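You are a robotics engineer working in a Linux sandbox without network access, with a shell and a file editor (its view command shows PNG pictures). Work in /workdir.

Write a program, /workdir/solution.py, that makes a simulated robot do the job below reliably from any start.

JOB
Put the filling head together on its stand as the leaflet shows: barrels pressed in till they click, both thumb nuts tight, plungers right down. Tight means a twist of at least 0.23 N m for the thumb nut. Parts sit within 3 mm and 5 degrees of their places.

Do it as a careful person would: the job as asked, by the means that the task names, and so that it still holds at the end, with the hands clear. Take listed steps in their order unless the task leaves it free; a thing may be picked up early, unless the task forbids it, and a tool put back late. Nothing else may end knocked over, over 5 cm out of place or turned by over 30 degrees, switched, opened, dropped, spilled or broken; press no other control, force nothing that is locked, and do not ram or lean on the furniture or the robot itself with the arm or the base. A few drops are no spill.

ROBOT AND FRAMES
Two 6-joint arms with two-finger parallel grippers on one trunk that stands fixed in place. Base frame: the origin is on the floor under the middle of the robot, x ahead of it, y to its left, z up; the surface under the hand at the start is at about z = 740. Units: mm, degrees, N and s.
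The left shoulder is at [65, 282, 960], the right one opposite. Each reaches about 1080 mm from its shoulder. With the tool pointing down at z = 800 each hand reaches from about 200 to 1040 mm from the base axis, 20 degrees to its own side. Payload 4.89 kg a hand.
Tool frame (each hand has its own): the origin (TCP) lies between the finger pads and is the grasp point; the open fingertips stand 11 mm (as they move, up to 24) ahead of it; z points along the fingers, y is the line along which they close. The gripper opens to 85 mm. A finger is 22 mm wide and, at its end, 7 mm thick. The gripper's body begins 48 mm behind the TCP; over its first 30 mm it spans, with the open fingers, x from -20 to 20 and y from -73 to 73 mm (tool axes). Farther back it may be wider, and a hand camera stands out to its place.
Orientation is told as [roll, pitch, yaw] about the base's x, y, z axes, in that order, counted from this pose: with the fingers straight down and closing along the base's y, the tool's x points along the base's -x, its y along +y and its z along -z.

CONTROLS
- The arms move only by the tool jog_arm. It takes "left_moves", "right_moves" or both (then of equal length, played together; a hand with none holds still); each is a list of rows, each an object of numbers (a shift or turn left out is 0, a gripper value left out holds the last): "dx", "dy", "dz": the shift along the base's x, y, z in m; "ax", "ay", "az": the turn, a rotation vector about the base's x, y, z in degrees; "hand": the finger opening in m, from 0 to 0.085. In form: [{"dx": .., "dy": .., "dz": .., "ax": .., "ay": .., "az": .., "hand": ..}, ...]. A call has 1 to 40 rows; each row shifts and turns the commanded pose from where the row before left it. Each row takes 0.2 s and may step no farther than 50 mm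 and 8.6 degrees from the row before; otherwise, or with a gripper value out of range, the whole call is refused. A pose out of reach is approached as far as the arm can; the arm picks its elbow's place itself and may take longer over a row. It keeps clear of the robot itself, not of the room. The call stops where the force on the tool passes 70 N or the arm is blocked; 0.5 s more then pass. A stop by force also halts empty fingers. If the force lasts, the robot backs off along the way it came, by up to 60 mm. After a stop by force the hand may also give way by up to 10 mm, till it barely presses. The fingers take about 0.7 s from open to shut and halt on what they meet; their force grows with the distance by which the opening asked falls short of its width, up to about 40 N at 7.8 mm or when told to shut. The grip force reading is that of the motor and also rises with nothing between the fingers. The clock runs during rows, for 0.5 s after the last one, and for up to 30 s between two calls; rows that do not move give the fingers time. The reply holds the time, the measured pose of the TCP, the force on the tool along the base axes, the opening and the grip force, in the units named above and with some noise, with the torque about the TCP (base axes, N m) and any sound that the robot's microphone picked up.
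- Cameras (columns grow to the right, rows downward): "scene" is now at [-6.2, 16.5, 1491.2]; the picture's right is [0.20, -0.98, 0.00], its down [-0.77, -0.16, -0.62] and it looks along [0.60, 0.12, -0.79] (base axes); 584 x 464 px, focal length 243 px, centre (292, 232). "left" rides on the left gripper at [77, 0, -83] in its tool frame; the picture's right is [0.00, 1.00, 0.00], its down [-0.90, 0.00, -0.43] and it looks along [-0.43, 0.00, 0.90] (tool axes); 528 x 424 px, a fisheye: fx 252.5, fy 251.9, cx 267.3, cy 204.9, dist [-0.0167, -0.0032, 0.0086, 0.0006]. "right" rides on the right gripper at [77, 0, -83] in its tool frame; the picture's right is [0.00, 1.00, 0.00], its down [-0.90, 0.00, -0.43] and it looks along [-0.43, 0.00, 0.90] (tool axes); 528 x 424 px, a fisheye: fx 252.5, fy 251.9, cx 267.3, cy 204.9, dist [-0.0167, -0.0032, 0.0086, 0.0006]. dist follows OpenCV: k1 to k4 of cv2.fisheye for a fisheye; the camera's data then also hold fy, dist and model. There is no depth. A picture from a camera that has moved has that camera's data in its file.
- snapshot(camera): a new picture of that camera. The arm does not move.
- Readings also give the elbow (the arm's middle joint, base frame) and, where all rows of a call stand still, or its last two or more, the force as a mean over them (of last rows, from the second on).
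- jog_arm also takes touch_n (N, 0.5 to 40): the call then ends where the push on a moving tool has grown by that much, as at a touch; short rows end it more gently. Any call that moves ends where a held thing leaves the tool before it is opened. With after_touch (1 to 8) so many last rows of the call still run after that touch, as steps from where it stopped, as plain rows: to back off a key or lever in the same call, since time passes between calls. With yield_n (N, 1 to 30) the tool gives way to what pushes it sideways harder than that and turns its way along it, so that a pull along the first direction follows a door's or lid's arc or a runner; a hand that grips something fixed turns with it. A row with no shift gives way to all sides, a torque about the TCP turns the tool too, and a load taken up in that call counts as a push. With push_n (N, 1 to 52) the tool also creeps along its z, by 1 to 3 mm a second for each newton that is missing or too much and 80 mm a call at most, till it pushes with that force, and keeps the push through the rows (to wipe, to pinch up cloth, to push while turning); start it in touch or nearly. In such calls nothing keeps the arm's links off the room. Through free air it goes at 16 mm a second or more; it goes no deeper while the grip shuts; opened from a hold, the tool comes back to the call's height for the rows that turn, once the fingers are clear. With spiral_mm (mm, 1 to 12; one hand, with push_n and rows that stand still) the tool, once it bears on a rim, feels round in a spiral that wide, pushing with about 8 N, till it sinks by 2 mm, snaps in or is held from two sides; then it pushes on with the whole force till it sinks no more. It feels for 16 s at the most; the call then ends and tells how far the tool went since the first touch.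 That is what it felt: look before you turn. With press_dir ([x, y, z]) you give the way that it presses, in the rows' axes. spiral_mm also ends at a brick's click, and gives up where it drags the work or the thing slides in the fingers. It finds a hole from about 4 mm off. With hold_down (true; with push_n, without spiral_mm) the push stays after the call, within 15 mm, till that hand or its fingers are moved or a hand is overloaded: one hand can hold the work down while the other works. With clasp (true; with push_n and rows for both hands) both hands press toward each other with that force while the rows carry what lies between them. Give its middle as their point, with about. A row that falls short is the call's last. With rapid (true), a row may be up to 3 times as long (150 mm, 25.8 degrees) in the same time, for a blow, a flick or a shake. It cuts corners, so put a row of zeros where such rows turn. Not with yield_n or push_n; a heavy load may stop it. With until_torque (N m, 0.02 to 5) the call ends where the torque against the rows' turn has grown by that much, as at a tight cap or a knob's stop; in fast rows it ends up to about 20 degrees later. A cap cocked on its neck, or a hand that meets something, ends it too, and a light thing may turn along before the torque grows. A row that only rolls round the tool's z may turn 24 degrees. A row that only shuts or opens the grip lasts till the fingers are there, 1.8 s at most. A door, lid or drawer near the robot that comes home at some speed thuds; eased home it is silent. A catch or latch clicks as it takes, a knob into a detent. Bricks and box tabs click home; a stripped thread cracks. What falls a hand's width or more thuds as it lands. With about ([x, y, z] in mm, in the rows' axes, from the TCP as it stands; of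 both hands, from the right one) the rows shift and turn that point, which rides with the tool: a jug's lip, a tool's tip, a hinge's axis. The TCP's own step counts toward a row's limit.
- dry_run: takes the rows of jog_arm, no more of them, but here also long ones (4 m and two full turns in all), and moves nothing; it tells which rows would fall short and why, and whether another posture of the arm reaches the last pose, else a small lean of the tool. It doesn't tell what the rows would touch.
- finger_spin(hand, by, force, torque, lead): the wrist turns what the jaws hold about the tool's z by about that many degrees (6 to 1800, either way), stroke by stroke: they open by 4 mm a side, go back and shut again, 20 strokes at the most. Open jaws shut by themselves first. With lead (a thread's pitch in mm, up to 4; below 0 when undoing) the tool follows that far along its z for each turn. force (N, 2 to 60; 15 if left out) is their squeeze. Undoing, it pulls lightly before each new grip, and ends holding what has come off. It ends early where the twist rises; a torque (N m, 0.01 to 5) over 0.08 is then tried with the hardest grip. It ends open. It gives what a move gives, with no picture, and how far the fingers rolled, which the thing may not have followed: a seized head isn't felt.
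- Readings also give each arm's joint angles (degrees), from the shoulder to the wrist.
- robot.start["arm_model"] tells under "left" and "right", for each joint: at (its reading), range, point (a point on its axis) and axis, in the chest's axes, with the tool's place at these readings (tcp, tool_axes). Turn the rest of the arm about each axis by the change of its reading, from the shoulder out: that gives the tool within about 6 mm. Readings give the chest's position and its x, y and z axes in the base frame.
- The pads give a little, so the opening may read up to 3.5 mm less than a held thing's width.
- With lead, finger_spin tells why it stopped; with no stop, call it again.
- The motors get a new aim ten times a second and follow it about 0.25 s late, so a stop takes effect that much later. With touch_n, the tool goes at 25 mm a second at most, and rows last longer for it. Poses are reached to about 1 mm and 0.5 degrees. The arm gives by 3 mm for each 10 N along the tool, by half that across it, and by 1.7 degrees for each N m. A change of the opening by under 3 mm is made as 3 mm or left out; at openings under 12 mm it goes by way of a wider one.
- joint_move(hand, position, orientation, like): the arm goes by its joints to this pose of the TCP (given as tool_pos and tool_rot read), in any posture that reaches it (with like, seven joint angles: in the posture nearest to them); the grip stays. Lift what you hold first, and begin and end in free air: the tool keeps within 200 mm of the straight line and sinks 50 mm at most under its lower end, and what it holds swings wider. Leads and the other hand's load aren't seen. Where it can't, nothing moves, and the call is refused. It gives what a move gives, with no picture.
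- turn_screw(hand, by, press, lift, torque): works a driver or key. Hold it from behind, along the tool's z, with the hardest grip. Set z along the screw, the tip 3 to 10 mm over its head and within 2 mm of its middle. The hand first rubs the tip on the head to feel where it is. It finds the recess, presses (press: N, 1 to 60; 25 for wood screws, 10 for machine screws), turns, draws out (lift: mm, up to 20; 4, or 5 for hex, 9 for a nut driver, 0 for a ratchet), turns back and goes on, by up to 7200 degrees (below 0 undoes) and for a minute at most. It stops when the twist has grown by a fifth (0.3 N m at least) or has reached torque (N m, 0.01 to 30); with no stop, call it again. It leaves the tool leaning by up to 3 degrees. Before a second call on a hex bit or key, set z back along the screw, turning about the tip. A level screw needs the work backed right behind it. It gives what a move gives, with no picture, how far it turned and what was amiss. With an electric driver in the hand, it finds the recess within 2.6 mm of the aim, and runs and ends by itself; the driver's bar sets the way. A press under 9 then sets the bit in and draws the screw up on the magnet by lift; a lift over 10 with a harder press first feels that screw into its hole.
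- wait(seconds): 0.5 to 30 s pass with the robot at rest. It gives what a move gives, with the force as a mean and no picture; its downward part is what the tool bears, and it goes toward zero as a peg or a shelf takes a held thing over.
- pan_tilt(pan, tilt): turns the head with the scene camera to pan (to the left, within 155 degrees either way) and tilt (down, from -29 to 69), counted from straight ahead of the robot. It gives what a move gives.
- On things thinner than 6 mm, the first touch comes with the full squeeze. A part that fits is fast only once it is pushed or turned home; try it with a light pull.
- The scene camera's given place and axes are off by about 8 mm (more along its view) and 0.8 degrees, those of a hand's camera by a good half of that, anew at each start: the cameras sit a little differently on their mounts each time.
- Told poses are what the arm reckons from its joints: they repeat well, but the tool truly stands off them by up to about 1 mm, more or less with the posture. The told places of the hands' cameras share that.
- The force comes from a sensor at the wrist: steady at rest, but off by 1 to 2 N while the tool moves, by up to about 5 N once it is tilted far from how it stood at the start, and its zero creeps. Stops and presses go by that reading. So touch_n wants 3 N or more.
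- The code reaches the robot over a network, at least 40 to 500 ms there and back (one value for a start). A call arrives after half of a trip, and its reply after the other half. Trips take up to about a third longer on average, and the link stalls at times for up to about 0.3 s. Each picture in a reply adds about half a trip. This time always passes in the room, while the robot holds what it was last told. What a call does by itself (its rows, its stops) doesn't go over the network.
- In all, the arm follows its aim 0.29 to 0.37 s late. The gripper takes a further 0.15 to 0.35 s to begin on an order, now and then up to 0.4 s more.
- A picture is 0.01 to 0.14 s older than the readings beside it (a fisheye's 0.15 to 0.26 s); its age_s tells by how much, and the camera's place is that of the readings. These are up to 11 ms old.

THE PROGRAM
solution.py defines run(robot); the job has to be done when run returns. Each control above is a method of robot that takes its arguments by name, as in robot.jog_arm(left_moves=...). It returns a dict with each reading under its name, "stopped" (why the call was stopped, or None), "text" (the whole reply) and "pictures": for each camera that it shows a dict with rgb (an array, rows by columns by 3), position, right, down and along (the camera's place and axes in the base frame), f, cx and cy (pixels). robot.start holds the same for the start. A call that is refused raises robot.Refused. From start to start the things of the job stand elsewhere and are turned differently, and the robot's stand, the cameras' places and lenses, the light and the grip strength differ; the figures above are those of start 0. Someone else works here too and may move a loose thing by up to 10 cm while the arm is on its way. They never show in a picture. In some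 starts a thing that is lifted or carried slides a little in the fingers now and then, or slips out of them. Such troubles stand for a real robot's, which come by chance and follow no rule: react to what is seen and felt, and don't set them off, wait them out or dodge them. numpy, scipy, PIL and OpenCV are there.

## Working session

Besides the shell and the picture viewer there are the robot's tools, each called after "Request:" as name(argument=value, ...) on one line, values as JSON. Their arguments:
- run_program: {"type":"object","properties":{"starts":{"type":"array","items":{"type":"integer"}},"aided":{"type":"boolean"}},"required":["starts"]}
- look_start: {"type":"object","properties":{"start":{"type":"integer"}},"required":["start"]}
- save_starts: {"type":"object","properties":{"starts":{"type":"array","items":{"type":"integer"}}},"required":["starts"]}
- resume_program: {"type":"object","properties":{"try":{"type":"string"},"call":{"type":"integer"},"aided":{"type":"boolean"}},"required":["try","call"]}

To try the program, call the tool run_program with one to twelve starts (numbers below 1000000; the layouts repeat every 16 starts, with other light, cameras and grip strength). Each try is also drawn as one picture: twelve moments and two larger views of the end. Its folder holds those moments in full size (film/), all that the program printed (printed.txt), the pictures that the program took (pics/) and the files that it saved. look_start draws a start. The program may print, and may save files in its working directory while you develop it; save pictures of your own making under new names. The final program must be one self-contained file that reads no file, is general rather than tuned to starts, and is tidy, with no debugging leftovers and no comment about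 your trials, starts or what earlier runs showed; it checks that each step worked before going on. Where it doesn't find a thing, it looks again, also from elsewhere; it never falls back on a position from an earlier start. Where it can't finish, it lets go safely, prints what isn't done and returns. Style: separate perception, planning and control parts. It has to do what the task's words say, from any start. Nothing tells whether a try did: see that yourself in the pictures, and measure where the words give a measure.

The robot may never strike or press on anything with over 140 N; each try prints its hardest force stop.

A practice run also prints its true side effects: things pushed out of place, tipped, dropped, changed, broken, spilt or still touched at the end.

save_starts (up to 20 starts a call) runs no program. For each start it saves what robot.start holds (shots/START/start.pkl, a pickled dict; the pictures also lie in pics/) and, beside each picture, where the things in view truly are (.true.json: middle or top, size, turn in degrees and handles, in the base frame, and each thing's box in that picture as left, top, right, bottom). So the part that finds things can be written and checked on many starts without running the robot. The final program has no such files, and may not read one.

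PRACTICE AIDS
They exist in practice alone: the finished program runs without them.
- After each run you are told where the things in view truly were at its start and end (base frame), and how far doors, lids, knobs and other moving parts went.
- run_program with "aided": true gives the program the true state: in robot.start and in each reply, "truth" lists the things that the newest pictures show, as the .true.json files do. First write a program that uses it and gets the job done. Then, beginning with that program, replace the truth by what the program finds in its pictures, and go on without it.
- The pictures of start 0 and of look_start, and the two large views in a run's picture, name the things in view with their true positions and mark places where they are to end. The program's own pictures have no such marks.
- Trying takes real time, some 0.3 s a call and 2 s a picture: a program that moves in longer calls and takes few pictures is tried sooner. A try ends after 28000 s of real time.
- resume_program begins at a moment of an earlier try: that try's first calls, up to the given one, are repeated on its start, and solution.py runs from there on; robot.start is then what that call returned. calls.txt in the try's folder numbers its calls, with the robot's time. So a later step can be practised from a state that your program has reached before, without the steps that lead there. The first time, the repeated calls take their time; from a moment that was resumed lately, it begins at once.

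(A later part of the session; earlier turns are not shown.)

Request:
run_program(starts=[32,33,34,37,38,39], aided=true)

```text
start 32: the program ran to its end; ended at 939 s after 247 calls; force stops 0; side effects: none; picture: runs/014_start32/film.png
truly, at the start (base frame, mm): filling nozzle middle [426.0, 327.0, 754.0], turned 89.0 degrees; dosing plunger middle [634.0, -106.0, 803.0], turned -90.0 degrees; filling nozzle middle [477.0, 228.0, 754.0], turned -102.0 degrees; dosing plunger middle [634.0, -150.0, 803.0], turned -90.0 degrees; filling nozzle middle [715.0, 349.0, 754.0], turned -73.0 degrees; dosing plunger middle [634.0, -194.0, 803.0], turned -90.0 degrees; guide plate middle [504.0, 65.0, 760.0], turned -90.0 degrees; dosing barrel middle [578.0, 367.0, 751.0], turned -150.0 degrees; dosing barrel middle [614.0, 298.0, 755.0], turned 164.0 degrees; dosing barrel middle [662.0, 213.0, 754.0], turned 7.0 degrees; thumb nut middle [418.0, 40.0, 748.0], turned 92.0 degrees; thumb nut middle [546.0, -166.0, 748.0], turned -134.0 degrees; battery cell middle [629.0, -348.0, 778.0], turned -90.0 degrees; leaflet middle [878.0, 26.0, 873.0], turned -92.0 degrees; cell cover middle [539.0, -370.0, 748.0], turned -90.0 degrees; battery cell middle [629.0, -392.0, 778.0], turned -90.0 degrees
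truly, at the end (base frame, mm): filling nozzle middle [624.0, 65.0, 801.0], turned 167.0 degrees; dosing plunger middle [623.0, 107.0, 875.0], turned 45.0 degrees; filling nozzle middle [624.0, 107.0, 801.0], turned -106.0 degrees; dosing plunger middle [624.0, 23.0, 875.0], turned 45.0 degrees; filling nozzle middle [624.0, 23.0, 801.0], turned 120.0 degrees; dosing plunger middle [623.0, 65.0, 875.0], turned 15.0 degrees; guide plate middle [624.0, 64.0, 884.0], turned 90.0 degrees; dosing barrel middle [624.0, 65.0, 858.0], turned 162.0 degrees; dosing barrel middle [624.0, 107.0, 858.0], turned -168.0 degrees; dosing barrel middle [624.0, 23.0, 858.0], turned -164.0 degrees; thumb nut middle [624.0, 159.0, 896.0], turned 143.0 degrees; thumb nut middle [624.0, -29.0, 896.0], turned -57.0 degrees; vaporiser body middle [569.0, -540.0, 778.0], turned -90.0 degrees; cell cover middle [539.0, -370.0, 748.0], turned -90.0 degrees; battery cell middle [629.0, -392.0, 778.0], turned -90.0 degrees; battery cell middle [629.0, -348.0, 778.0], turned -90.0 degrees
Nozzle 1 is set into the shelf.
Nozzle 2 is set into the shelf.
Nozzle 3 is set into the shelf.
Barrel 1 is pressed in till it clicked.
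Barrel 2 is pressed in till it clicked.
Barrel 3 is pressed in till it clicked.
Guide plate 1 is pressed down to its stop.
Thumb nut 1 is tightened to 0.4 N m.
Thumb nut 2 is tightened to 0.4 N m.
Plunger 1 is pressed down to its stop.
Plunger 2 is pressed down to its stop.
The plunger met a rim; lifting it again.
Plunger 3 is pressed down to its stop.
The filling head is put together.

start 33: the program ran to its end; ended at 1046 s after 256 calls; force stops 0; side effects: none; picture: runs/014_start33/film.png
truly, at the start (base frame, mm): filling nozzle middle [717.0, 156.0, 754.0], turned -160.0 degrees; dosing plunger middle [634.0, -156.0, 803.0], turned -90.0 degrees; filling nozzle middle [622.0, 177.0, 751.0], turned 40.0 degrees; dosing plunger middle [634.0, -200.0, 803.0], turned -90.0 degrees; filling nozzle middle [432.0, 219.0, 754.0], turned 89.0 degrees; dosing plunger middle [634.0, -244.0, 803.0], turned -90.0 degrees; guide plate middle [504.0, 15.0, 760.0], turned -90.0 degrees; dosing barrel middle [680.0, 279.0, 752.0], turned -31.0 degrees; dosing barrel middle [689.0, 212.0, 751.0], turned 42.0 degrees; dosing barrel middle [717.0, 99.0, 751.0], turned 82.0 degrees; thumb nut middle [546.0, -165.0, 748.0], turned -55.0 degrees; thumb nut middle [425.0, -168.0, 748.0], turned 41.0 degrees; battery cell middle [629.0, -398.0, 778.0], turned -90.0 degrees; battery cell middle [629.0, -442.0, 778.0], turned -90.0 degrees; cell cover middle [539.0, -420.0, 748.0], turned -90.0 degrees; leaflet middle [877.0, -16.0, 873.0], turned -91.0 degrees
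truly, at the end (base frame, mm): filling nozzle middle [624.0, 57.0, 801.0], turned -107.0 degrees; dosing plunger middle [624.0, 57.0, 875.0], turned 45.0 degrees; filling nozzle middle [624.0, -27.0, 801.0], turned 120.0 degrees; dosing plunger middle [624.0, -28.0, 875.0], turned 30.0 degrees; filling nozzle middle [624.0, 15.0, 801.0], turned 163.0 degrees; dosing plunger middle [623.0, 15.0, 875.0], turned 15.0 degrees; guide plate middle [624.0, 15.0, 884.0], turned 90.0 degrees; dosing barrel middle [624.0, -27.0, 858.0], turned -133.0 degrees; dosing barrel middle [624.0, 15.0, 858.0], turned 162.0 degrees; dosing barrel middle [624.0, 57.0, 858.0], turned 161.0 degrees; thumb nut middle [624.0, 109.0, 896.0], turned 23.0 degrees; thumb nut middle [624.0, -79.0, 896.0], turned 119.0 degrees; cell cover middle [539.0, -420.0, 748.0], turned -90.0 degrees; vaporiser body middle [569.0, -590.0, 778.0], turned -90.0 degrees; battery cell middle [629.0, -442.0, 778.0], turned -90.0 degrees; battery cell middle [629.0, -398.0, 778.0], turned -90.0 degrees
Nozzle 1 is set into the shelf.
Nozzle 2 is set into the shelf.
Nozzle 3 is set into the shelf.
Barrel 1 is pressed in till it clicked.
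Barrel 2 is pressed in till it clicked.
The barrel isn't where it was; looking for it.
Barrel 3 is pressed in till it clicked.
Guide plate 1 is pressed down to its stop.
Thumb nut 1 is tightened to 0.4 N m.
Thumb nut 2 is tightened to 0.4 N m.
Plunger 1 is pressed down to its stop.
Plunger 2 is pressed down to its stop.
Plunger 3 is pressed down to its stop.
The filling head is put together.

start 34: the program ran to its end; ended at 1085 s after 274 calls; force stops 0; side effects: none; picture: runs/014_start34/film.png
truly, at the start (base frame, mm): filling nozzle middle [534.0, 107.0, 754.0], turned 71.0 degrees; dosing plunger middle [734.0, -156.0, 803.0], turned -90.0 degrees; filling nozzle middle [651.0, 106.0, 754.0], turned 101.0 degrees; dosing plunger middle [734.0, -200.0, 803.0], turned -90.0 degrees; filling nozzle middle [465.0, -66.0, 754.0], turned 31.0 degrees; dosing plunger middle [734.0, -244.0, 803.0], turned -90.0 degrees; guide plate middle [604.0, 15.0, 760.0], turned -90.0 degrees; dosing barrel middle [730.0, 314.0, 754.0], turned 130.0 degrees; dosing barrel middle [878.0, 270.0, 751.0], turned -29.0 degrees; dosing barrel middle [691.0, 195.0, 751.0], turned -11.0 degrees; thumb nut middle [654.0, -213.0, 748.0], turned 122.0 degrees; thumb nut middle [515.0, -316.0, 748.0], turned -122.0 degrees
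truly, at the end (base frame, mm): filling nozzle middle [724.0, 15.0, 801.0], turned 169.0 degrees; dosing plunger middle [724.0, 57.0, 875.0], turned 46.0 degrees; filling nozzle middle [724.0, 57.0, 801.0], turned -132.0 degrees; dosing plunger middle [724.0, -28.0, 875.0], turned 30.0 degrees; filling nozzle middle [724.0, -27.0, 801.0], turned 116.0 degrees; dosing plunger middle [723.0, 15.0, 875.0], turned 15.0 degrees; guide plate middle [724.0, 15.0, 884.0], turned 90.0 degrees; dosing barrel middle [724.0, -27.0, 858.0], turned -159.0 degrees; dosing barrel middle [724.0, 15.0, 858.0], turned 170.0 degrees; dosing barrel middle [724.0, 57.0, 858.0], turned 175.0 degrees; thumb nut middle [724.0, 109.0, 896.0], turned 156.0 degrees; thumb nut middle [724.0, -79.0, 896.0], turned -47.0 degrees
Nozzle 1 is set into the shelf.
Nozzle 2 is set into the shelf.
Nozzle 3 is set into the shelf.
Barrel 1 is pressed in till it clicked.
Barrel 2 is pressed in till it clicked.
Barrel 3 is pressed in till it clicked.
Guide plate 1 is pressed down to its stop.
The thumb nut met a rim; lifting it again.
Thumb nut 1 is tightened to 0.4 N m.
Thumb nut 2 is tightened to 0.4 N m.
Plunger 1 is pressed down to its stop.
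Plunger 2 is pressed down to its stop.
Plunger 3 is pressed down to its stop.
The filling head is put together.

start 37: the program ran to its end; ended at 1045 s after 296 calls; force stops 0; side effects: none; picture: runs/014_start37/film.png
truly, at the start (base frame, mm): filling nozzle middle [768.0, 133.0, 750.0], turned 57.0 degrees; dosing plunger middle [684.0, -206.0, 803.0], turned -90.0 degrees; filling nozzle middle [449.0, 174.0, 754.0], turned -171.0 degrees; dosing plunger middle [684.0, -250.0, 803.0], turned -90.0 degrees; filling nozzle middle [746.0, 194.0, 754.0], turned 68.0 degrees; dosing plunger middle [684.0, -294.0, 803.0], turned -90.0 degrees; guide plate middle [554.0, -35.0, 760.0], turned -90.0 degrees; dosing barrel middle [894.0, 223.0, 751.0], turned -50.0 degrees; dosing barrel middle [650.0, 156.0, 751.0], turned -2.0 degrees; dosing barrel middle [753.0, 106.0, 751.0], turned 51.0 degrees; thumb nut middle [570.0, -187.0, 748.0], turned 164.0 degrees; thumb nut middle [425.0, -197.0, 748.0], turned 175.0 degrees; battery cell middle [679.0, -448.0, 778.0], turned -90.0 degrees
truly, at the end (base frame, mm): filling nozzle middle [674.0, 7.0, 801.0], turned 4.0 degrees; dosing plunger middle [674.0, 6.0, 875.0], turned 45.0 degrees; filling nozzle middle [674.0, -35.0, 801.0], turned 173.0 degrees; dosing plunger middle [674.0, -78.0, 875.0], turned 20.0 degrees; filling nozzle middle [674.0, -77.0, 801.0], turned 72.0 degrees; dosing plunger middle [674.0, -35.0, 875.0], turned 15.0 degrees; guide plate middle [674.0, -35.0, 884.0], turned -90.0 degrees; dosing barrel middle [674.0, -77.0, 858.0], turned -146.0 degrees; dosing barrel middle [674.0, 7.0, 858.0], turned 174.0 degrees; dosing barrel middle [674.0, -35.0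, 858.0], turned -40.0 degrees; thumb nut middle [674.0, 59.0, 896.0], turned -120.0 degrees; thumb nut middle [674.0, -129.0, 896.0], turned -112.0 degrees; cell cover middle [589.0, -470.0, 748.0], turned -90.0 degrees
Nozzle 1 is set into the shelf.
Nozzle 2 is set into the shelf.
Nozzle 3 is set into the shelf.
Barrel 1 is pressed in till it clicked.
The barrel isn't where it was; looking for it.
Mishap: the barrel slipped out of the left hand.
The barrel isn't where it was; looking for it.
Barrel 2 is pressed in till it clicked.
Barrel 3 is pressed in till it clicked.
Guide plate 1 is pressed down to its stop.
Thumb nut 1 is tightened to 0.4 N m.
Thumb nut 2 is tightened to 0.4 N m.
Plunger 1 is pressed down to its stop.
Plunger 2 is pressed down to its stop.
Plunger 3 is pressed down to its stop.
The filling head is put together.

start 38: the program ran to its end; ended at 898 s after 241 calls; force stops 0; side effects: none; picture: runs/014_start38/film.png
truly, at the start (base frame, mm): filling nozzle middle [795.0, 256.0, 754.0], turned 119.0 degrees; dosing plunger middle [634.0, -106.0, 803.0], turned -90.0 degrees; filling nozzle middle [460.0, 264.0, 754.0], turned 71.0 degrees; dosing plunger middle [634.0, -150.0, 803.0], turned -90.0 degrees; filling nozzle middle [638.0, 389.0, 750.0], turned 109.0 degrees; dosing plunger middle [634.0, -194.0, 803.0], turned -90.0 degrees; guide plate middle [504.0, 65.0, 760.0], turned -90.0 degrees; dosing barrel middle [676.0, 339.0, 751.0], turned 4.0 degrees; dosing barrel middle [689.0, 240.0, 751.0], turned -2.0 degrees; dosing barrel middle [720.0, 205.0, 751.0], turned -17.0 degrees; thumb nut middle [499.0, -96.0, 748.0], turned 40.0 degrees; thumb nut middle [466.0, -176.0, 748.0], turned 23.0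 degrees; battery cell middle [629.0, -348.0, 778.0], turned -90.0 degrees; leaflet middle [859.0, -17.0, 873.0], turned -90.0 degrees; cell cover middle [539.0, -370.0, 748.0], turned -90.0 degrees; battery cell middle [629.0, -392.0, 778.0], turned -90.0 degrees
truly, at the end (base frame, mm): filling nozzle middle [624.0, 107.0, 801.0], turned -106.0 degrees; dosing plunger middle [623.0, 107.0, 875.0], turned 30.0 degrees; filling nozzle middle [624.0, 65.0, 801.0], turned 169.0 degrees; dosing plunger middle [624.0, 22.0, 875.0], turned 30.0 degrees; filling nozzle middle [624.0, 23.0, 801.0], turned 133.0 degrees; dosing plunger middle [623.0, 65.0, 875.0], turned 15.0 degrees; guide plate middle [624.0, 65.0, 884.0], turned 90.0 degrees; dosing barrel middle [624.0, 107.0, 858.0], turned -120.0 degrees; dosing barrel middle [624.0, 65.0, 858.0], turned -28.0 degrees; dosing barrel middle [624.0, 23.0, 858.0], turned -92.0 degrees; thumb nut middle [624.0, 159.0, 896.0], turned 133.0 degrees; thumb nut middle [624.0, -29.0, 896.0], turned 98.0 degrees; vaporiser body middle [569.0, -540.0, 778.0], turned -90.0 degrees; cell cover middle [539.0, -370.0, 748.0], turned -90.0 degrees; battery cell middle [629.0, -392.0, 778.0], turned -90.0 degrees; battery cell middle [629.0, -348.0, 778.0], turned -90.0 degrees
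Nozzle 1 is set into the shelf.
Nozzle 2 is set into the shelf.
Nozzle 3 is set into the shelf.
Barrel 1 is pressed in till it clicked.
Barrel 2 is pressed in till it clicked.
Barrel 3 is pressed in till it clicked.
Guide plate 1 is pressed down to its stop.
Thumb nut 1 is tightened to 0.4 N m.
Thumb nut 2 is tightened to 0.4 N m.
Plunger 1 is pressed down to its stop.
The plunger met a rim; lifting it again.
Plunger 2 is pressed down to its stop.
Plunger 3 is pressed down to its stop.
The filling head is put together.

start 39: the program ran to its end; ended at 871 s after 238 calls; force stops 0; side effects: none; picture: runs/014_start39/film.png
truly, at the start (base frame, mm): filling nozzle middle [773.0, 105.0, 754.0], turned -28.0 degrees; dosing plunger middle [684.0, -206.0, 803.0], turned -90.0 degrees; filling nozzle middle [548.0, 207.0, 754.0], turned 16.0 degrees; dosing plunger middle [684.0, -250.0, 803.0], turned -90.0 degrees; filling nozzle middle [480.0, 147.0, 754.0], turned -107.0 degrees; dosing plunger middle [684.0, -294.0, 803.0], turned -90.0 degrees; guide plate middle [554.0, -35.0, 760.0], turned -90.0 degrees; dosing barrel middle [749.0, 265.0, 751.0], turned -139.0 degrees; dosing barrel middle [768.0, 178.0, 751.0], turned 23.0 degrees; dosing barrel middle [684.0, 136.0, 784.0], turned -90.0 degrees; thumb nut middle [571.0, -190.0, 748.0], turned 100.0 degrees; thumb nut middle [547.0, -335.0, 748.0], turned 21.0 degrees; battery cell middle [679.0, -448.0, 778.0], turned -90.0 degrees; cell cover middle [589.0, -470.0, 748.0], turned -90.0 degrees; battery cell middle [679.0, -492.0, 778.0], turned -90.0 degrees
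truly, at the end (base frame, mm): filling nozzle middle [674.0, 7.0, 801.0], turned -134.0 degrees; dosing plunger middle [674.0, 6.0, 875.0], turned 45.0 degrees; filling nozzle middle [674.0, -77.0, 801.0], turned 124.0 degrees; dosing plunger middle [673.0, -77.0, 875.0], turned -150.0 degrees; filling nozzle middle [674.0, -35.0, 801.0], turned 168.0 degrees; dosing plunger middle [674.0, -35.0, 875.0], turned 16.0 degrees; guide plate middle [674.0, -35.0, 884.0], turned -90.0 degrees; dosing barrel middle [674.0, -77.0, 858.0], turned 177.0 degrees; dosing barrel middle [674.0, 7.0, 858.0], turned 153.0 degrees; dosing barrel middle [674.0, -35.0, 858.0], turned -15.0 degrees; thumb nut middle [674.0, 59.0, 896.0], turned 176.0 degrees; thumb nut middle [674.0, -129.0, 896.0], turned 95.0 degrees; cell cover middle [589.0, -470.0, 748.0], turned -90.0 degrees
Nozzle 1 is set into the shelf.
Nozzle 2 is set into the shelf.
Nozzle 3 is set into the shelf.
Barrel 1 is pressed in till it clicked.
Barrel 2 is pressed in till it clicked.
Barrel 3 is pressed in till it clicked.
Guide plate 1 is pressed down to its stop.
Thumb nut 1 is tightened to 0.4 N m.
Thumb nut 2 is tightened to 0.4 N m.
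Plunger 1 is pressed down to its stop.
Plunger 2 is pressed down to its stop.
Plunger 3 is pressed down to its stop.
The filling head is put together.
```

View /workdir/runs/014_start37/film.png

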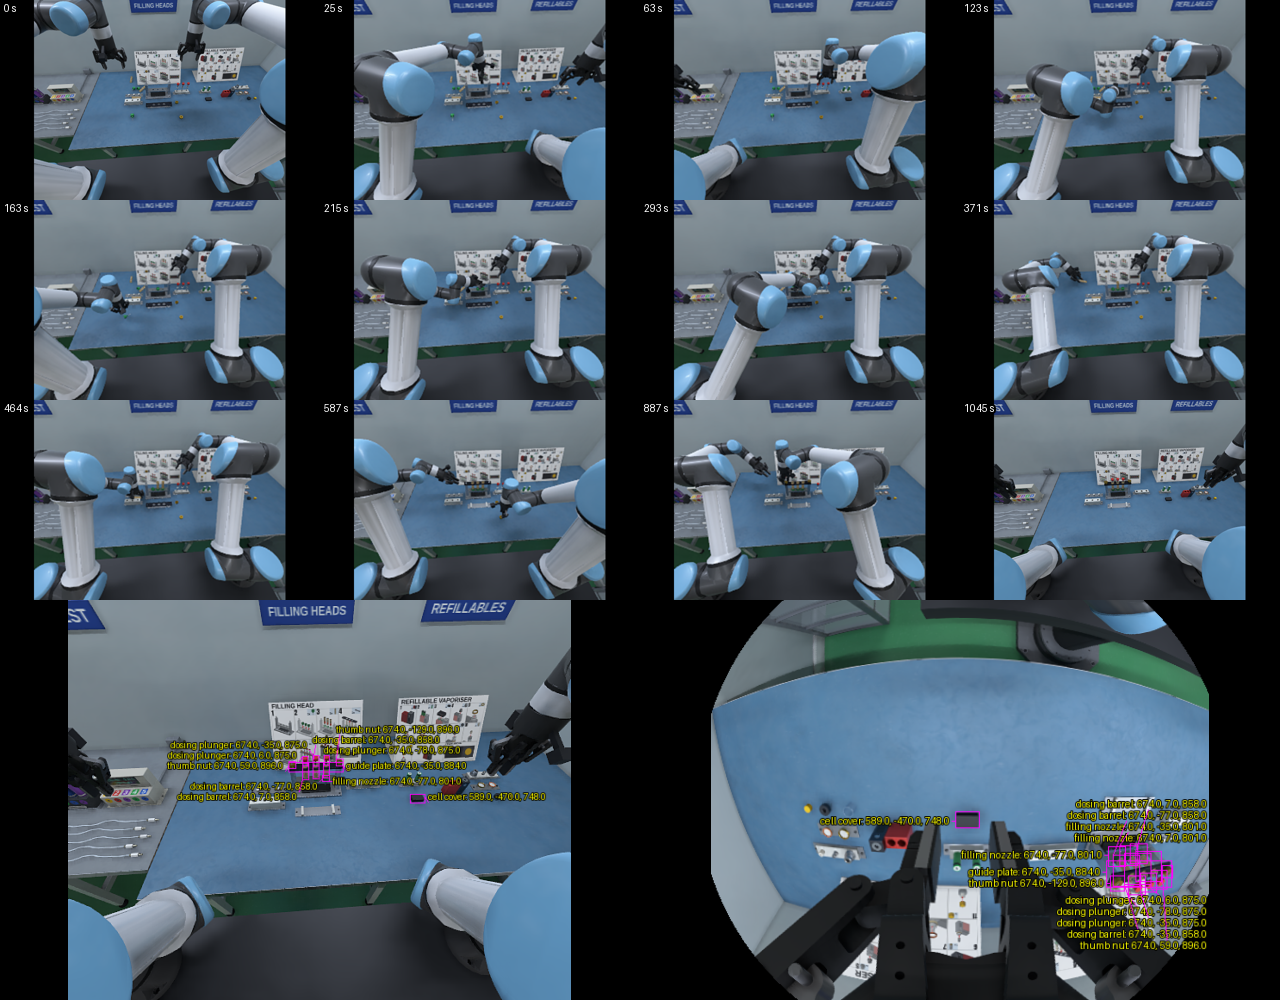

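```bash
cd /workdir
for s in 32 34 38; do echo "== $s"; grep -B9 -A12 "met a rim" runs/014_start$s/log.txt | cut -c1-190; done; tail -qn1 runs/014*/log.txt
```

```text
== 32
  #227 r6 t891 r jog 29  [624.9 107.2 1035.0] F[-0 -0 -0] w22.0  
  #228 r2 snap right
  #229 r3 t895 l jog 15  [707.4 254.4 1022.6] F[-2 1 3] w46.7  
  #230 r2 snap left
fit_held 2v plunger m0.85 s0.54 moved[1.2 0.7 1.0] 1.0deg err[1.0 1.8 2.2] tilt 0.9/1 (0.6s)
  #231 r2 t898 r jog 3 touch_n=5.0 [624.4 106.4 1033.1] F[0 -0 -1] w22.0  
line_up short0 az-147 (1.3s)
  #232 r3 t901 r jog 40 touch_n=5.0 [624.9 106.5 1018.6] F[-0 -0 1] w22.0 stopped in row 10 (right hand): TOUCH 
lower False part-seat [0.5 0.3 81.0] (0.0s)
!!! The plunger met a rim; lifting it again.
  #233 r3 t903 r jog 6 touch_n=15 [624.6 106.8 1033.2] F[0 -0 -1] w22.0  
  #234 r3 t905 r jog 4  [624.9 105.8 1033.3] F[0 0 -1] w22.0  
  #235 r2 snap right
  #236 r2 snap left
fit_held 2v plunger m0.85 s0.55 moved[-0.2 -1.1 0.2] 0.8deg err[1.4 0.3 1.5] tilt 1.0/2 (0.6s)
  #237 r2 t908 r jog 3 touch_n=5.0 [624.6 106.8 1033.3] F[0 0 -1] w22.0  
line_up short0 az177 (1.0s)
  #238 r8 t916 r jog 40 touch_n=5.0 [625.1 106.5 950.6] F[0 -0 -1] w22.0  
  #239 r3 t919 r jog 8 touch_n=5.0 [625.0 106.8 938.6] F[0 -0 2] w22.0  
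lower True part-seat [0.2 0.5 1.3] (0.0s)
  #240 r3 t921 r jog 17 touch_n=14.0 [625.3 107.2 938.6] F[1 -0 1] w22.0 stopped in row 9 (right hand): TOUCH 
  #241 r2 t923 r jog 3  [624.3 107.0 938.5] F[1 -1 -0] w26.4  
== 34
  #177 r2 snap right
  #178 r5 t590 l jog 21  [723.1 98.7 929.1] F[-0 -2 -0] w40.8  
  #179 r2 snap left
fit_held 2v thumb nut m0.76 s0.53 moved[-0.9 -0.1 0.5] 2.5deg err[-0.4 0.1 -0.1] tilt 2.3/1 (0.4s)
  #180 r2 t592 r jog 3 touch_n=5.0 [723.6 -79.2 945.7] F[-0 0 -1] w27.9  
line_up short0 az13 (1.1s)
  #181 r2 t595 r jog 17 touch_n=5.0 [724.5 -78.8 929.6] F[-1 0 0] w27.9 stopped in row 11 (right hand): TOUCH 
  #182 r2 t598 r jog 12 touch_n=12.0 [724.4 -78.9 929.0] F[-1 0 1] w27.9 stopped in row 8 (right hand): TOUCH 
lower False part-seat [0.2 0.3 14.9] (0.0s)
!!! The thumb nut met a rim; lifting it again.
  #183 r2 t600 r jog 7 touch_n=15 [725.4 -78.9 946.1] F[-0 -0 -1] w27.9  
  #184 r1 t602 r jog 3  [724.3 -78.7 946.0] F[-0 0 -1] w27.9  
  #185 r2 snap right
  #186 r2 snap left
fit_held 2v thumb nut m0.72 s0.56 moved[-0.2 0.1 0.4] 2.0deg err[-0.8 0.6 0.1] tilt 1.9/1 (0.4s)
  #187 r2 t605 r jog 3 touch_n=5.0 [722.9 -79.8 946.2] F[-0 0 -1] w27.9  
line_up short0 az14 (0.9s)
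  #188 r3 t608 r jog 17 touch_n=5.0 [723.3 -79.6 929.1] F[-2 0 -0] w27.9 stopped in row 12 (right hand): TOUCH 
  #189 r2 t610 r jog 12 touch_n=12.0 [723.4 -79.6 929.0] F[-2 0 0] w27.9 stopped in row 8 (right hand): TOUCH 
lower False part-seat [-0.2 -0.2 15.3] (0.0s)
  #190 r2 t613 r jog 15 touch_n=5.0 [726.3 -79.9 930.4] F[-1 0 0] w27.9 stopped in row 9 (right hand): TOUCH 
  #191 r2 t616 r jog 13 touch_n=12.0 [726.4 -79.9 930.3] F[0 0 0] w27.9 stopped in row 8 (right hand): TOUCH 
== 38
  #203 r3 t798 r jog 12 touch_n=10 [634.7 -149.3 910.2] F[1 1 -1] w22.0  
  #204 r5 t804 r jog 26  [623.5 23.5 1034.0] F[1 1 -1] w22.0  
  #205 r2 snap right
  #206 r2 snap left
fit_held 2v plunger m0.81 s0.52 moved[1.2 0.4 0.3] 0.8deg err[1.0 1.1 0.7] tilt 0.7/0 (0.5s)
  #207 r2 t806 r jog 3 touch_n=5.0 [623.7 23.4 1032.8] F[1 1 -1] w22.0  
line_up short0 az-151 (1.1s)
  #208 r4 t809 r jog 40 touch_n=5.0 [622.8 23.8 1015.5] F[2 0 -1] w22.0 stopped in row 13 (right hand): TOUCH 
lower False part-seat [-0.0 0.5 78.1] (0.0s)
!!! The plunger met a rim; lifting it again.
  #209 r2 t812 r jog 7 touch_n=15 [622.4 23.9 1033.6] F[2 2 -1] w22.0  
  #210 r1 t813 r jog 3  [623.5 23.0 1033.5] F[1 1 -1] w22.0  
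  #211 r2 snap right
  #212 r2 snap left
fit_held 2v plunger m0.81 s0.54 moved[-0.1 0.2 0.4] 0.6deg err[0.2 0.4 0.6] tilt 0.8/1 (0.5s)
  #213 r2 t815 r jog 3 touch_n=5.0 [622.3 22.7 1033.2] F[1 1 -0] w22.0  
line_up short0 az177 (0.9s)
  #214 r9 t824 r jog 40 touch_n=5.0 [622.5 23.3 950.0] F[2 1 -1] w22.0  
  #215 r3 t826 r jog 8 touch_n=5.0 [622.3 23.1 937.6] F[1 1 1] w22.0 stopped in row 8 (right hand): TOUCH 
lower True part-seat [0.1 0.1 0.6] (0.0s)
  #216 r2 t829 r jog 17 touch_n=14.0 [623.2 23.4 937.7] F[1 1 1] w22.0 stopped in row 9 (right hand): TOUCH 
  #217 r1 t830 r jog 3  [622.2 23.4 937.8] F[1 1 -0] w26.0  
real 1051 cpu 83
real 1180 cpu 97
real 1176 cpu 83
real 1139 cpu 95
real 1005 cpu 77
real 1029 cpu 74
```

```bash
cd /workdir && sed -n '/#191 /,/Thumb nut 1/p' runs/014_start34/log.txt | cut -c1-200; sed -n '/Plate 1\|plate 1/,/#177 /p' runs/014_start34/log.txt | cut -c1-200 | tail -12; echo; grep -h -A7 "fit_held 2v thumb" runs/01[24]*/log.txt | grep -v "snap\|line_up\|spin\|fin " | cut -c1-140 | grep "fit_held\|lower"
```

```text
  #191 r2 t616 r jog 13 touch_n=12.0 [726.4 -79.9 930.3] F[0 0 0] w27.9 stopped in row 8 (right hand): TOUCH 
lower False part-seat [2.8 -0.5 16.6] (0.0s)
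  #192 r4 t618 r jog 16 touch_n=5.0 [724.1 -78.7 929.2] F[-1 0 -0] w27.9 stopped in row 10 (right hand): TOUCH 
  #193 r2 t621 r jog 12 touch_n=12.0 [723.8 -78.8 928.9] F[-1 -0 0] w27.9 stopped in row 7 (right hand): TOUCH 
lower False part-seat [0.2 0.6 15.2] (0.0s)
  #194 r2 t623 r jog 15 touch_n=5.0 [723.2 -78.0 929.3] F[-1 -1 0] w27.9 stopped in row 9 (right hand): TOUCH 
  #195 r3 t626 r jog 13 touch_n=12.0 [723.1 -78.1 929.1] F[-1 -1 0] w27.9 stopped in row 8 (right hand): TOUCH 
lower False part-seat [-0.5 1.2 15.4] (0.0s)
  #196 r3 t629 r jog 15 touch_n=5.0 [722.2 -79.0 928.5] F[0 -0 -0] w27.9 stopped in row 10 (right hand): TOUCH 
  #197 r3 t632 r jog 12 touch_n=12.0 [722.5 -79.5 919.7] F[3 -4 2] w27.9  
lower True part-seat [-1.1 -0.1 6.0] (0.0s)
  #198 r56 t700 r fin 0 hand=right by=1800 lead=1.25 torque=0.4 [723.7 -79.6 913.5] F[-0 -0 -1] w42.3  ['fingers rolled: 1050.0', 'strokes: 7']
  #199 r62 t747 r fin 0 hand=right by=1800 lead=1.25 torque=0.4 [723.1 -79.0 912.5] F[-1 -0 -0] w41.1 the twist at the wrist rose to the torque asked for ['fingers rolled: 381.0', 'strokes: 5']
  #200 r2 t749 r jog 3  [723.1 -79.0 912.6] F[-0 0 -0] w45.9  
  #201 r3 t752 r jog 12 touch_n=10 [719.9 -80.1 957.2] F[-0 0 -0] w45.9  
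  #202 r2 snap right
  #203 r2 snap left
fit_upright 2v thumb nut m0.74 s0.63 moved[0.2 -0.4 -0.3] 1.4deg err[0.3 -0.2 -0.5] tilt 1.4/0 (0.0s)
!!! Thumb nut 1 is tightened to 0.4 N m.
!!! Guide plate 1 is pressed down to its stop.
next_pick === thumb nut right direct=True at[-209 -331 8] slant0 w28 c0.0 open44 lean0 camz0.0 lift1 (0.7s)
  #170 r4 t562 r jog 12  [515.1 -316.1 813.3] F[-0 0 0] w44.4  
  #171 r2 snap right
fit_again thumb nut m0.84 s0.55 moved[-0.3 -0.1 -0.0] 0.0deg err[0.2 0.0 -0.1] tilt 0.0/0 (0.2s)
  #172 r3 t568 r jog 17 touch_n=5.0 [514.8 -316.3 766.8] F[0 0 0] w44.4  
  #173 r2 t570 r jog 3  [514.8 -316.3 766.8] F[0 0 0] w27.9  
  #174 r3 t573 r jog 12 touch_n=10 [515.6 -316.2 811.5] F[-0 0 -1] w27.9  
  #175 r5 t578 l jog 21  [380.1 479.9 1119.1] F[0 -1 0] w40.8  
  #176 r5 t584 r jog 20  [723.4 -79.0 947.3] F[0 -0 -1] w27.9  
  #177 r2 snap right

fit_held 2v thumb nut m0.74 s0.56 moved[-0.5 -0.2 1.0] 2.3deg err[-0.1 0.5 0.7] tilt 2.2/0 (0.7s)
lower False part-seat [0.7 0.8 15.9] (0.0s)
fit_held 2v thumb nut m0.77 s0.55 moved[0.1 -0.4 -0.3] 0.0deg err[-0.2 0.3 0.4] tilt 0.4/2 (0.9s)
lower False part-seat [0.4 0.3 15.5] (0.0s)
lower False part-seat [2.2 0.3 16.9] (0.0s)
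lower False part-seat [1.1 2.6 16.6] (0.0s)
fit_held 2v thumb nut m0.76 s0.52 moved[-0.5 0.2 1.0] 3.3deg err[-0.1 -0.6 -0.4] tilt 3.6/0 (0.5s)
fit_held 2v thumb nut m0.76 s0.58 moved[0.4 0.6 0.1] 1.2deg err[-0.0 0.8 -0.1] tilt 1.4/3 (0.4s)
lower True part-seat [0.5 0.5 5.7] (0.0s)
fit_held 2v thumb nut m0.77 s0.56 moved[-1.1 0.1 0.2] 2.2deg err[-0.2 0.1 -0.1] tilt 2.3/0 (0.7s)
lower True part-seat [-0.4 0.6 5.3] (0.0s)
fit_held 2v thumb nut m0.78 s0.50 moved[-0.4 0.3 0.2] 2.3deg err[-0.4 0.1 0.5] tilt 2.6/1 (0.7s)
lower False part-seat [-0.0 -0.0 14.5] (0.0s)
fit_held 2v thumb nut m0.78 s0.50 moved[0.4 0.0 -0.2] 0.1deg err[0.2 0.7 -0.5] tilt 0.2/2 (0.7s)
lower True part-seat [0.2 0.3 5.1] (0.0s)
fit_held 2v thumb nut m0.75 s0.50 moved[-0.6 -0.3 0.3] 2.9deg err[0.0 -0.7 0.8] tilt 2.6/2 (0.5s)
lower True part-seat [-0.3 -0.3 6.1] (0.0s)
fit_held 2v thumb nut m0.74 s0.46 moved[0.2 0.3 0.6] 0.3deg err[0.9 0.2 -0.1] tilt 0.6/1 (0.8s)
lower True part-seat [0.2 0.6 5.4] (0.0s)
fit_held 2v thumb nut m0.76 s0.45 moved[-0.3 -0.0 0.2] 2.3deg err[0.2 -0.2 0.1] tilt 2.1/0 (0.5s)
lower True part-seat [-0.4 0.0 5.5] (0.0s)
fit_held 2v thumb nut m0.78 s0.53 moved[0.0 0.3 0.3] 0.4deg err[0.7 0.4 1.0] tilt 0.5/0 (0.4s)
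lower True part-seat [0.1 0.0 5.7] (0.0s)
fit_held 2v thumb nut m0.77 s0.47 moved[-1.0 -0.0 0.1] 2.7deg err[-0.3 -1.1 -0.2] tilt 2.5/1 (0.4s)
lower True part-seat [-0.3 0.1 5.3] (0.0s)
fit_held 2v thumb nut m0.75 s0.43 moved[-0.7 -0.2 0.3] 1.6deg err[0.2 -0.5 -0.3] tilt 1.9/1 (0.4s)
lower True part-seat [-0.1 0.4 5.3] (0.0s)
fit_held 2v thumb nut m0.76 s0.53 moved[-0.9 -0.1 0.5] 2.5deg err[-0.4 0.1 -0.1] tilt 2.3/1 (0.4s)
lower False part-seat [0.2 0.3 14.9] (0.0s)
fit_held 2v thumb nut m0.72 s0.56 moved[-0.2 0.1 0.4] 2.0deg err[-0.8 0.6 0.1] tilt 1.9/1 (0.4s)
lower False part-seat [-0.2 -0.2 15.3] (0.0s)
fit_held 2v thumb nut m0.78 s0.47 moved[-0.9 0.0 0.5] 1.2deg err[-0.6 0.2 -0.4] tilt 1.2/0 (0.4s)
lower True part-seat [-0.2 -0.0 5.6] (0.0s)
fit_held 2v thumb nut m0.77 s0.57 moved[-0.7 -0.3 0.4] 1.5deg err[0.3 0.0 -0.2] tilt 1.3/0 (0.5s)
lower True part-seat [-0.0 -0.3 5.8] (0.0s)
fit_held 2v thumb nut m0.78 s0.46 moved[-1.2 -0.1 0.7] 2.1deg err[-0.5 0.7 -1.1] tilt 2.1/0 (0.5s)
lower True part-seat [-0.7 0.7 5.0] (0.0s)
fit_held 2v thumb nut m0.78 s0.54 moved[-0.5 -0.1 0.5] 2.2deg err[-0.3 1.0 0.7] tilt 2.3/1 (0.5s)
lower True part-seat [-0.2 0.4 5.8] (0.0s)
fit_held 2v thumb nut m0.79 s0.56 moved[-0.2 0.2 -0.0] 1.2deg err[0.1 0.5 0.2] tilt 1.2/0 (0.4s)
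lower True part-seat [0.1 0.5 5.4] (0.0s)
fit_held 2v thumb nut m0.75 s0.50 moved[-0.7 -0.2 0.3] 2.5deg err[102.6 60.8 179.9] tilt 2.4/0 (0.5s)
lower True part-seat [0.1 0.1 5.6] (0.0s)
fit_held 2v thumb nut m0.75 s0.40 moved[-0.7 -0.1 0.4] 2.2deg err[101.8 249.8 179.9] tilt 2.0/0 (0.4s)
lower True part-seat [-0.2 0.4 5.5] (0.0s)
```

```bash
cd /workdir && sed -n '/Barrel 1 is/,/Barrel 2 is/p' runs/014_start37/log.txt | grep -v snap | cut -c1-210
```

```text
!!! Barrel 1 is pressed in till it clicked.
next_pick === barrel left direct=True at[221 259 11] slant55 w22 c0.7 open38 lean35 camz0.8 lift1 (0.2s)
  #118 r4 t349 l jog 23  [830.6 225.8 803.2] F[-2 0 -2] w37.5  
fit_again barrel m0.00 s0.00 moved[0.0 0.0 0.0] 0.0deg err[20.6 -80.5 -1.4] tilt 90.0/90 (0.1s)
!!! The barrel isn't where it was; looking for it.
  #120 r1 t351 l jog 5  [833.3 224.5 873.6] F[-3 0 -1] w37.5  
  #122 r3 t356 l jog 20  [895.1 286.6 873.6] F[-2 3 -3] w37.5  
  #124 r2 t359 l jog 9  [902.3 237.9 886.5] F[-0 1 -1] w37.5  
find_parts 3v barrel [200 340 11]90 (0.6s)
next_pick === barrel left direct=True at[200 340 11] slant55 w22 c0.3 open38 lean35 camz-0.8 lift1 (0.3s)
  #126 r4 t367 l jog 29  [889.8 356.3 803.4] F[-0 2 -2] w37.5  
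fit_again barrel m0.83 s0.55 moved[-0.2 0.2 -0.0] 0.3deg err[-0.7 0.4 -1.4] tilt 90.0/90 (0.2s)
  #128 r2 t371 l jog 16 touch_n=5.0 [881.9 331.3 766.4] F[-1 3 -3] w37.5  
  #129 r2 t373 l jog 3  [881.8 331.3 766.5] F[-1 3 -2] w21.2  
  #130 r3 t376 l jog 11 touch_n=10 [881.8 331.4 806.1] F[-1 3 -2] w21.2  
  #131 r5 t381 l jog 31  [721.5 36.7 994.9] F[-2 -0 -1] w0.0 stopped in row 21 (left hand): the held thing left the tool ['heard: thud']
!!! Mishap: the barrel slipped out of the left hand.
  #132 r1 t382 l jog 3  [721.3 36.3 995.2] F[-3 0 -1] w26.0  
  #133 r2 t385 l jog 11 touch_n=15 [698.0 36.6 1028.2] F[-3 -0 -1] w26.0  
  #135 r3 t392 l jog 27  [730.2 92.2 873.1] F[-2 3 -2] w26.0  
  #137 r2 t395 l jog 9  [737.4 43.7 887.4] F[-0 1 -1] w26.0  
find_parts 3v barrel [100 65 39]179 (2.3s)
next_pick === barrel left direct=True at[100 65 39] slant0 w22 c0.0 open38 lean1 camz0.0 lift1 (0.5s)
  #139 r3 t401 l jog 9  [773.1 31.4 861.1] F[-1 0 0] w38.0  
fit_again barrel m0.30 s0.45 moved[-0.0 -0.3 -0.0] 0.0deg err[0.5 -1.3 -1.7] tilt 179.0/180 (0.2s)
!!! The barrel isn't where it was; looking for it.
  #143 r3 t406 l jog 16  [758.5 30.9 887.2] F[-1 -0 -0] w38.0  
find_parts 3v barrel [100 65 40]178 (1.8s)
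next_pick === barrel left direct=True at[100 65 40] slant35 w22 c1.0 open38 lean34 camz-0.6 lift1 (1.0s)
  #145 r4 t414 r jog 19  [379.4 -480.5 1120.3] F[0 0 -0] w85.2  
  #146 r3 t418 l jog 19  [770.1 18.9 854.9] F[1 -2 2] w38.0  
fit_again barrel m0.61 s0.47 moved[-0.9 -0.8 -0.0] 0.1deg err[0.2 -1.0 -1.0] tilt 177.9/180 (0.2s)
  #148 r3 t423 l jog 17 touch_n=5.0 [769.2 18.9 810.4] F[1 -3 3] w38.0  
  #149 r2 t424 l jog 3  [769.2 18.8 810.4] F[0 -3 3] w22.0  
  #150 r3 t428 l jog 12 touch_n=10 [769.2 18.9 854.7] F[0 -3 2] w22.0  
  #151 r7 t434 l jog 27  [661.4 -76.4 913.9] F[-3 -0 -1] w22.0  
  #153 r5 t439 r jog 18  [759.3 -224.7 935.8] F[0 -1 3] w85.2  
fit_held 2v barrel m0.88 s0.60 moved[2.0 0.5 -0.1] 2.0deg err[1.3 0.5 -1.3] tilt 1.9/178 (0.3s)
  #155 r2 t440 l jog 3 touch_n=5.0 [660.5 -75.9 915.2] F[-3 0 -1] w22.0  
line_up short0 az-1 (1.0s)
  #156 r4 t444 l jog 16 touch_n=5.0 [660.9 -75.9 889.6] F[-2 -0 2] w22.0  
lower True part-seat [0.5 -0.2 1.0] (0.0s)
  #158 r1 t449 l jog 3  [660.8 -76.1 888.1] F[-3 -0 -1] w26.8  
  #159 r2 t452 l jog 12 touch_n=10 [635.6 -75.9 926.3] F[-2 0 -1] w26.8  
fit_upright 2v barrel m0.82 s0.67 moved[0.6 -0.1 -0.1] 0.5deg err[0.6 0.4 -1.2] tilt 0.5/180 (0.0s)
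!!! Barrel 2 is pressed in till it clicked.
```

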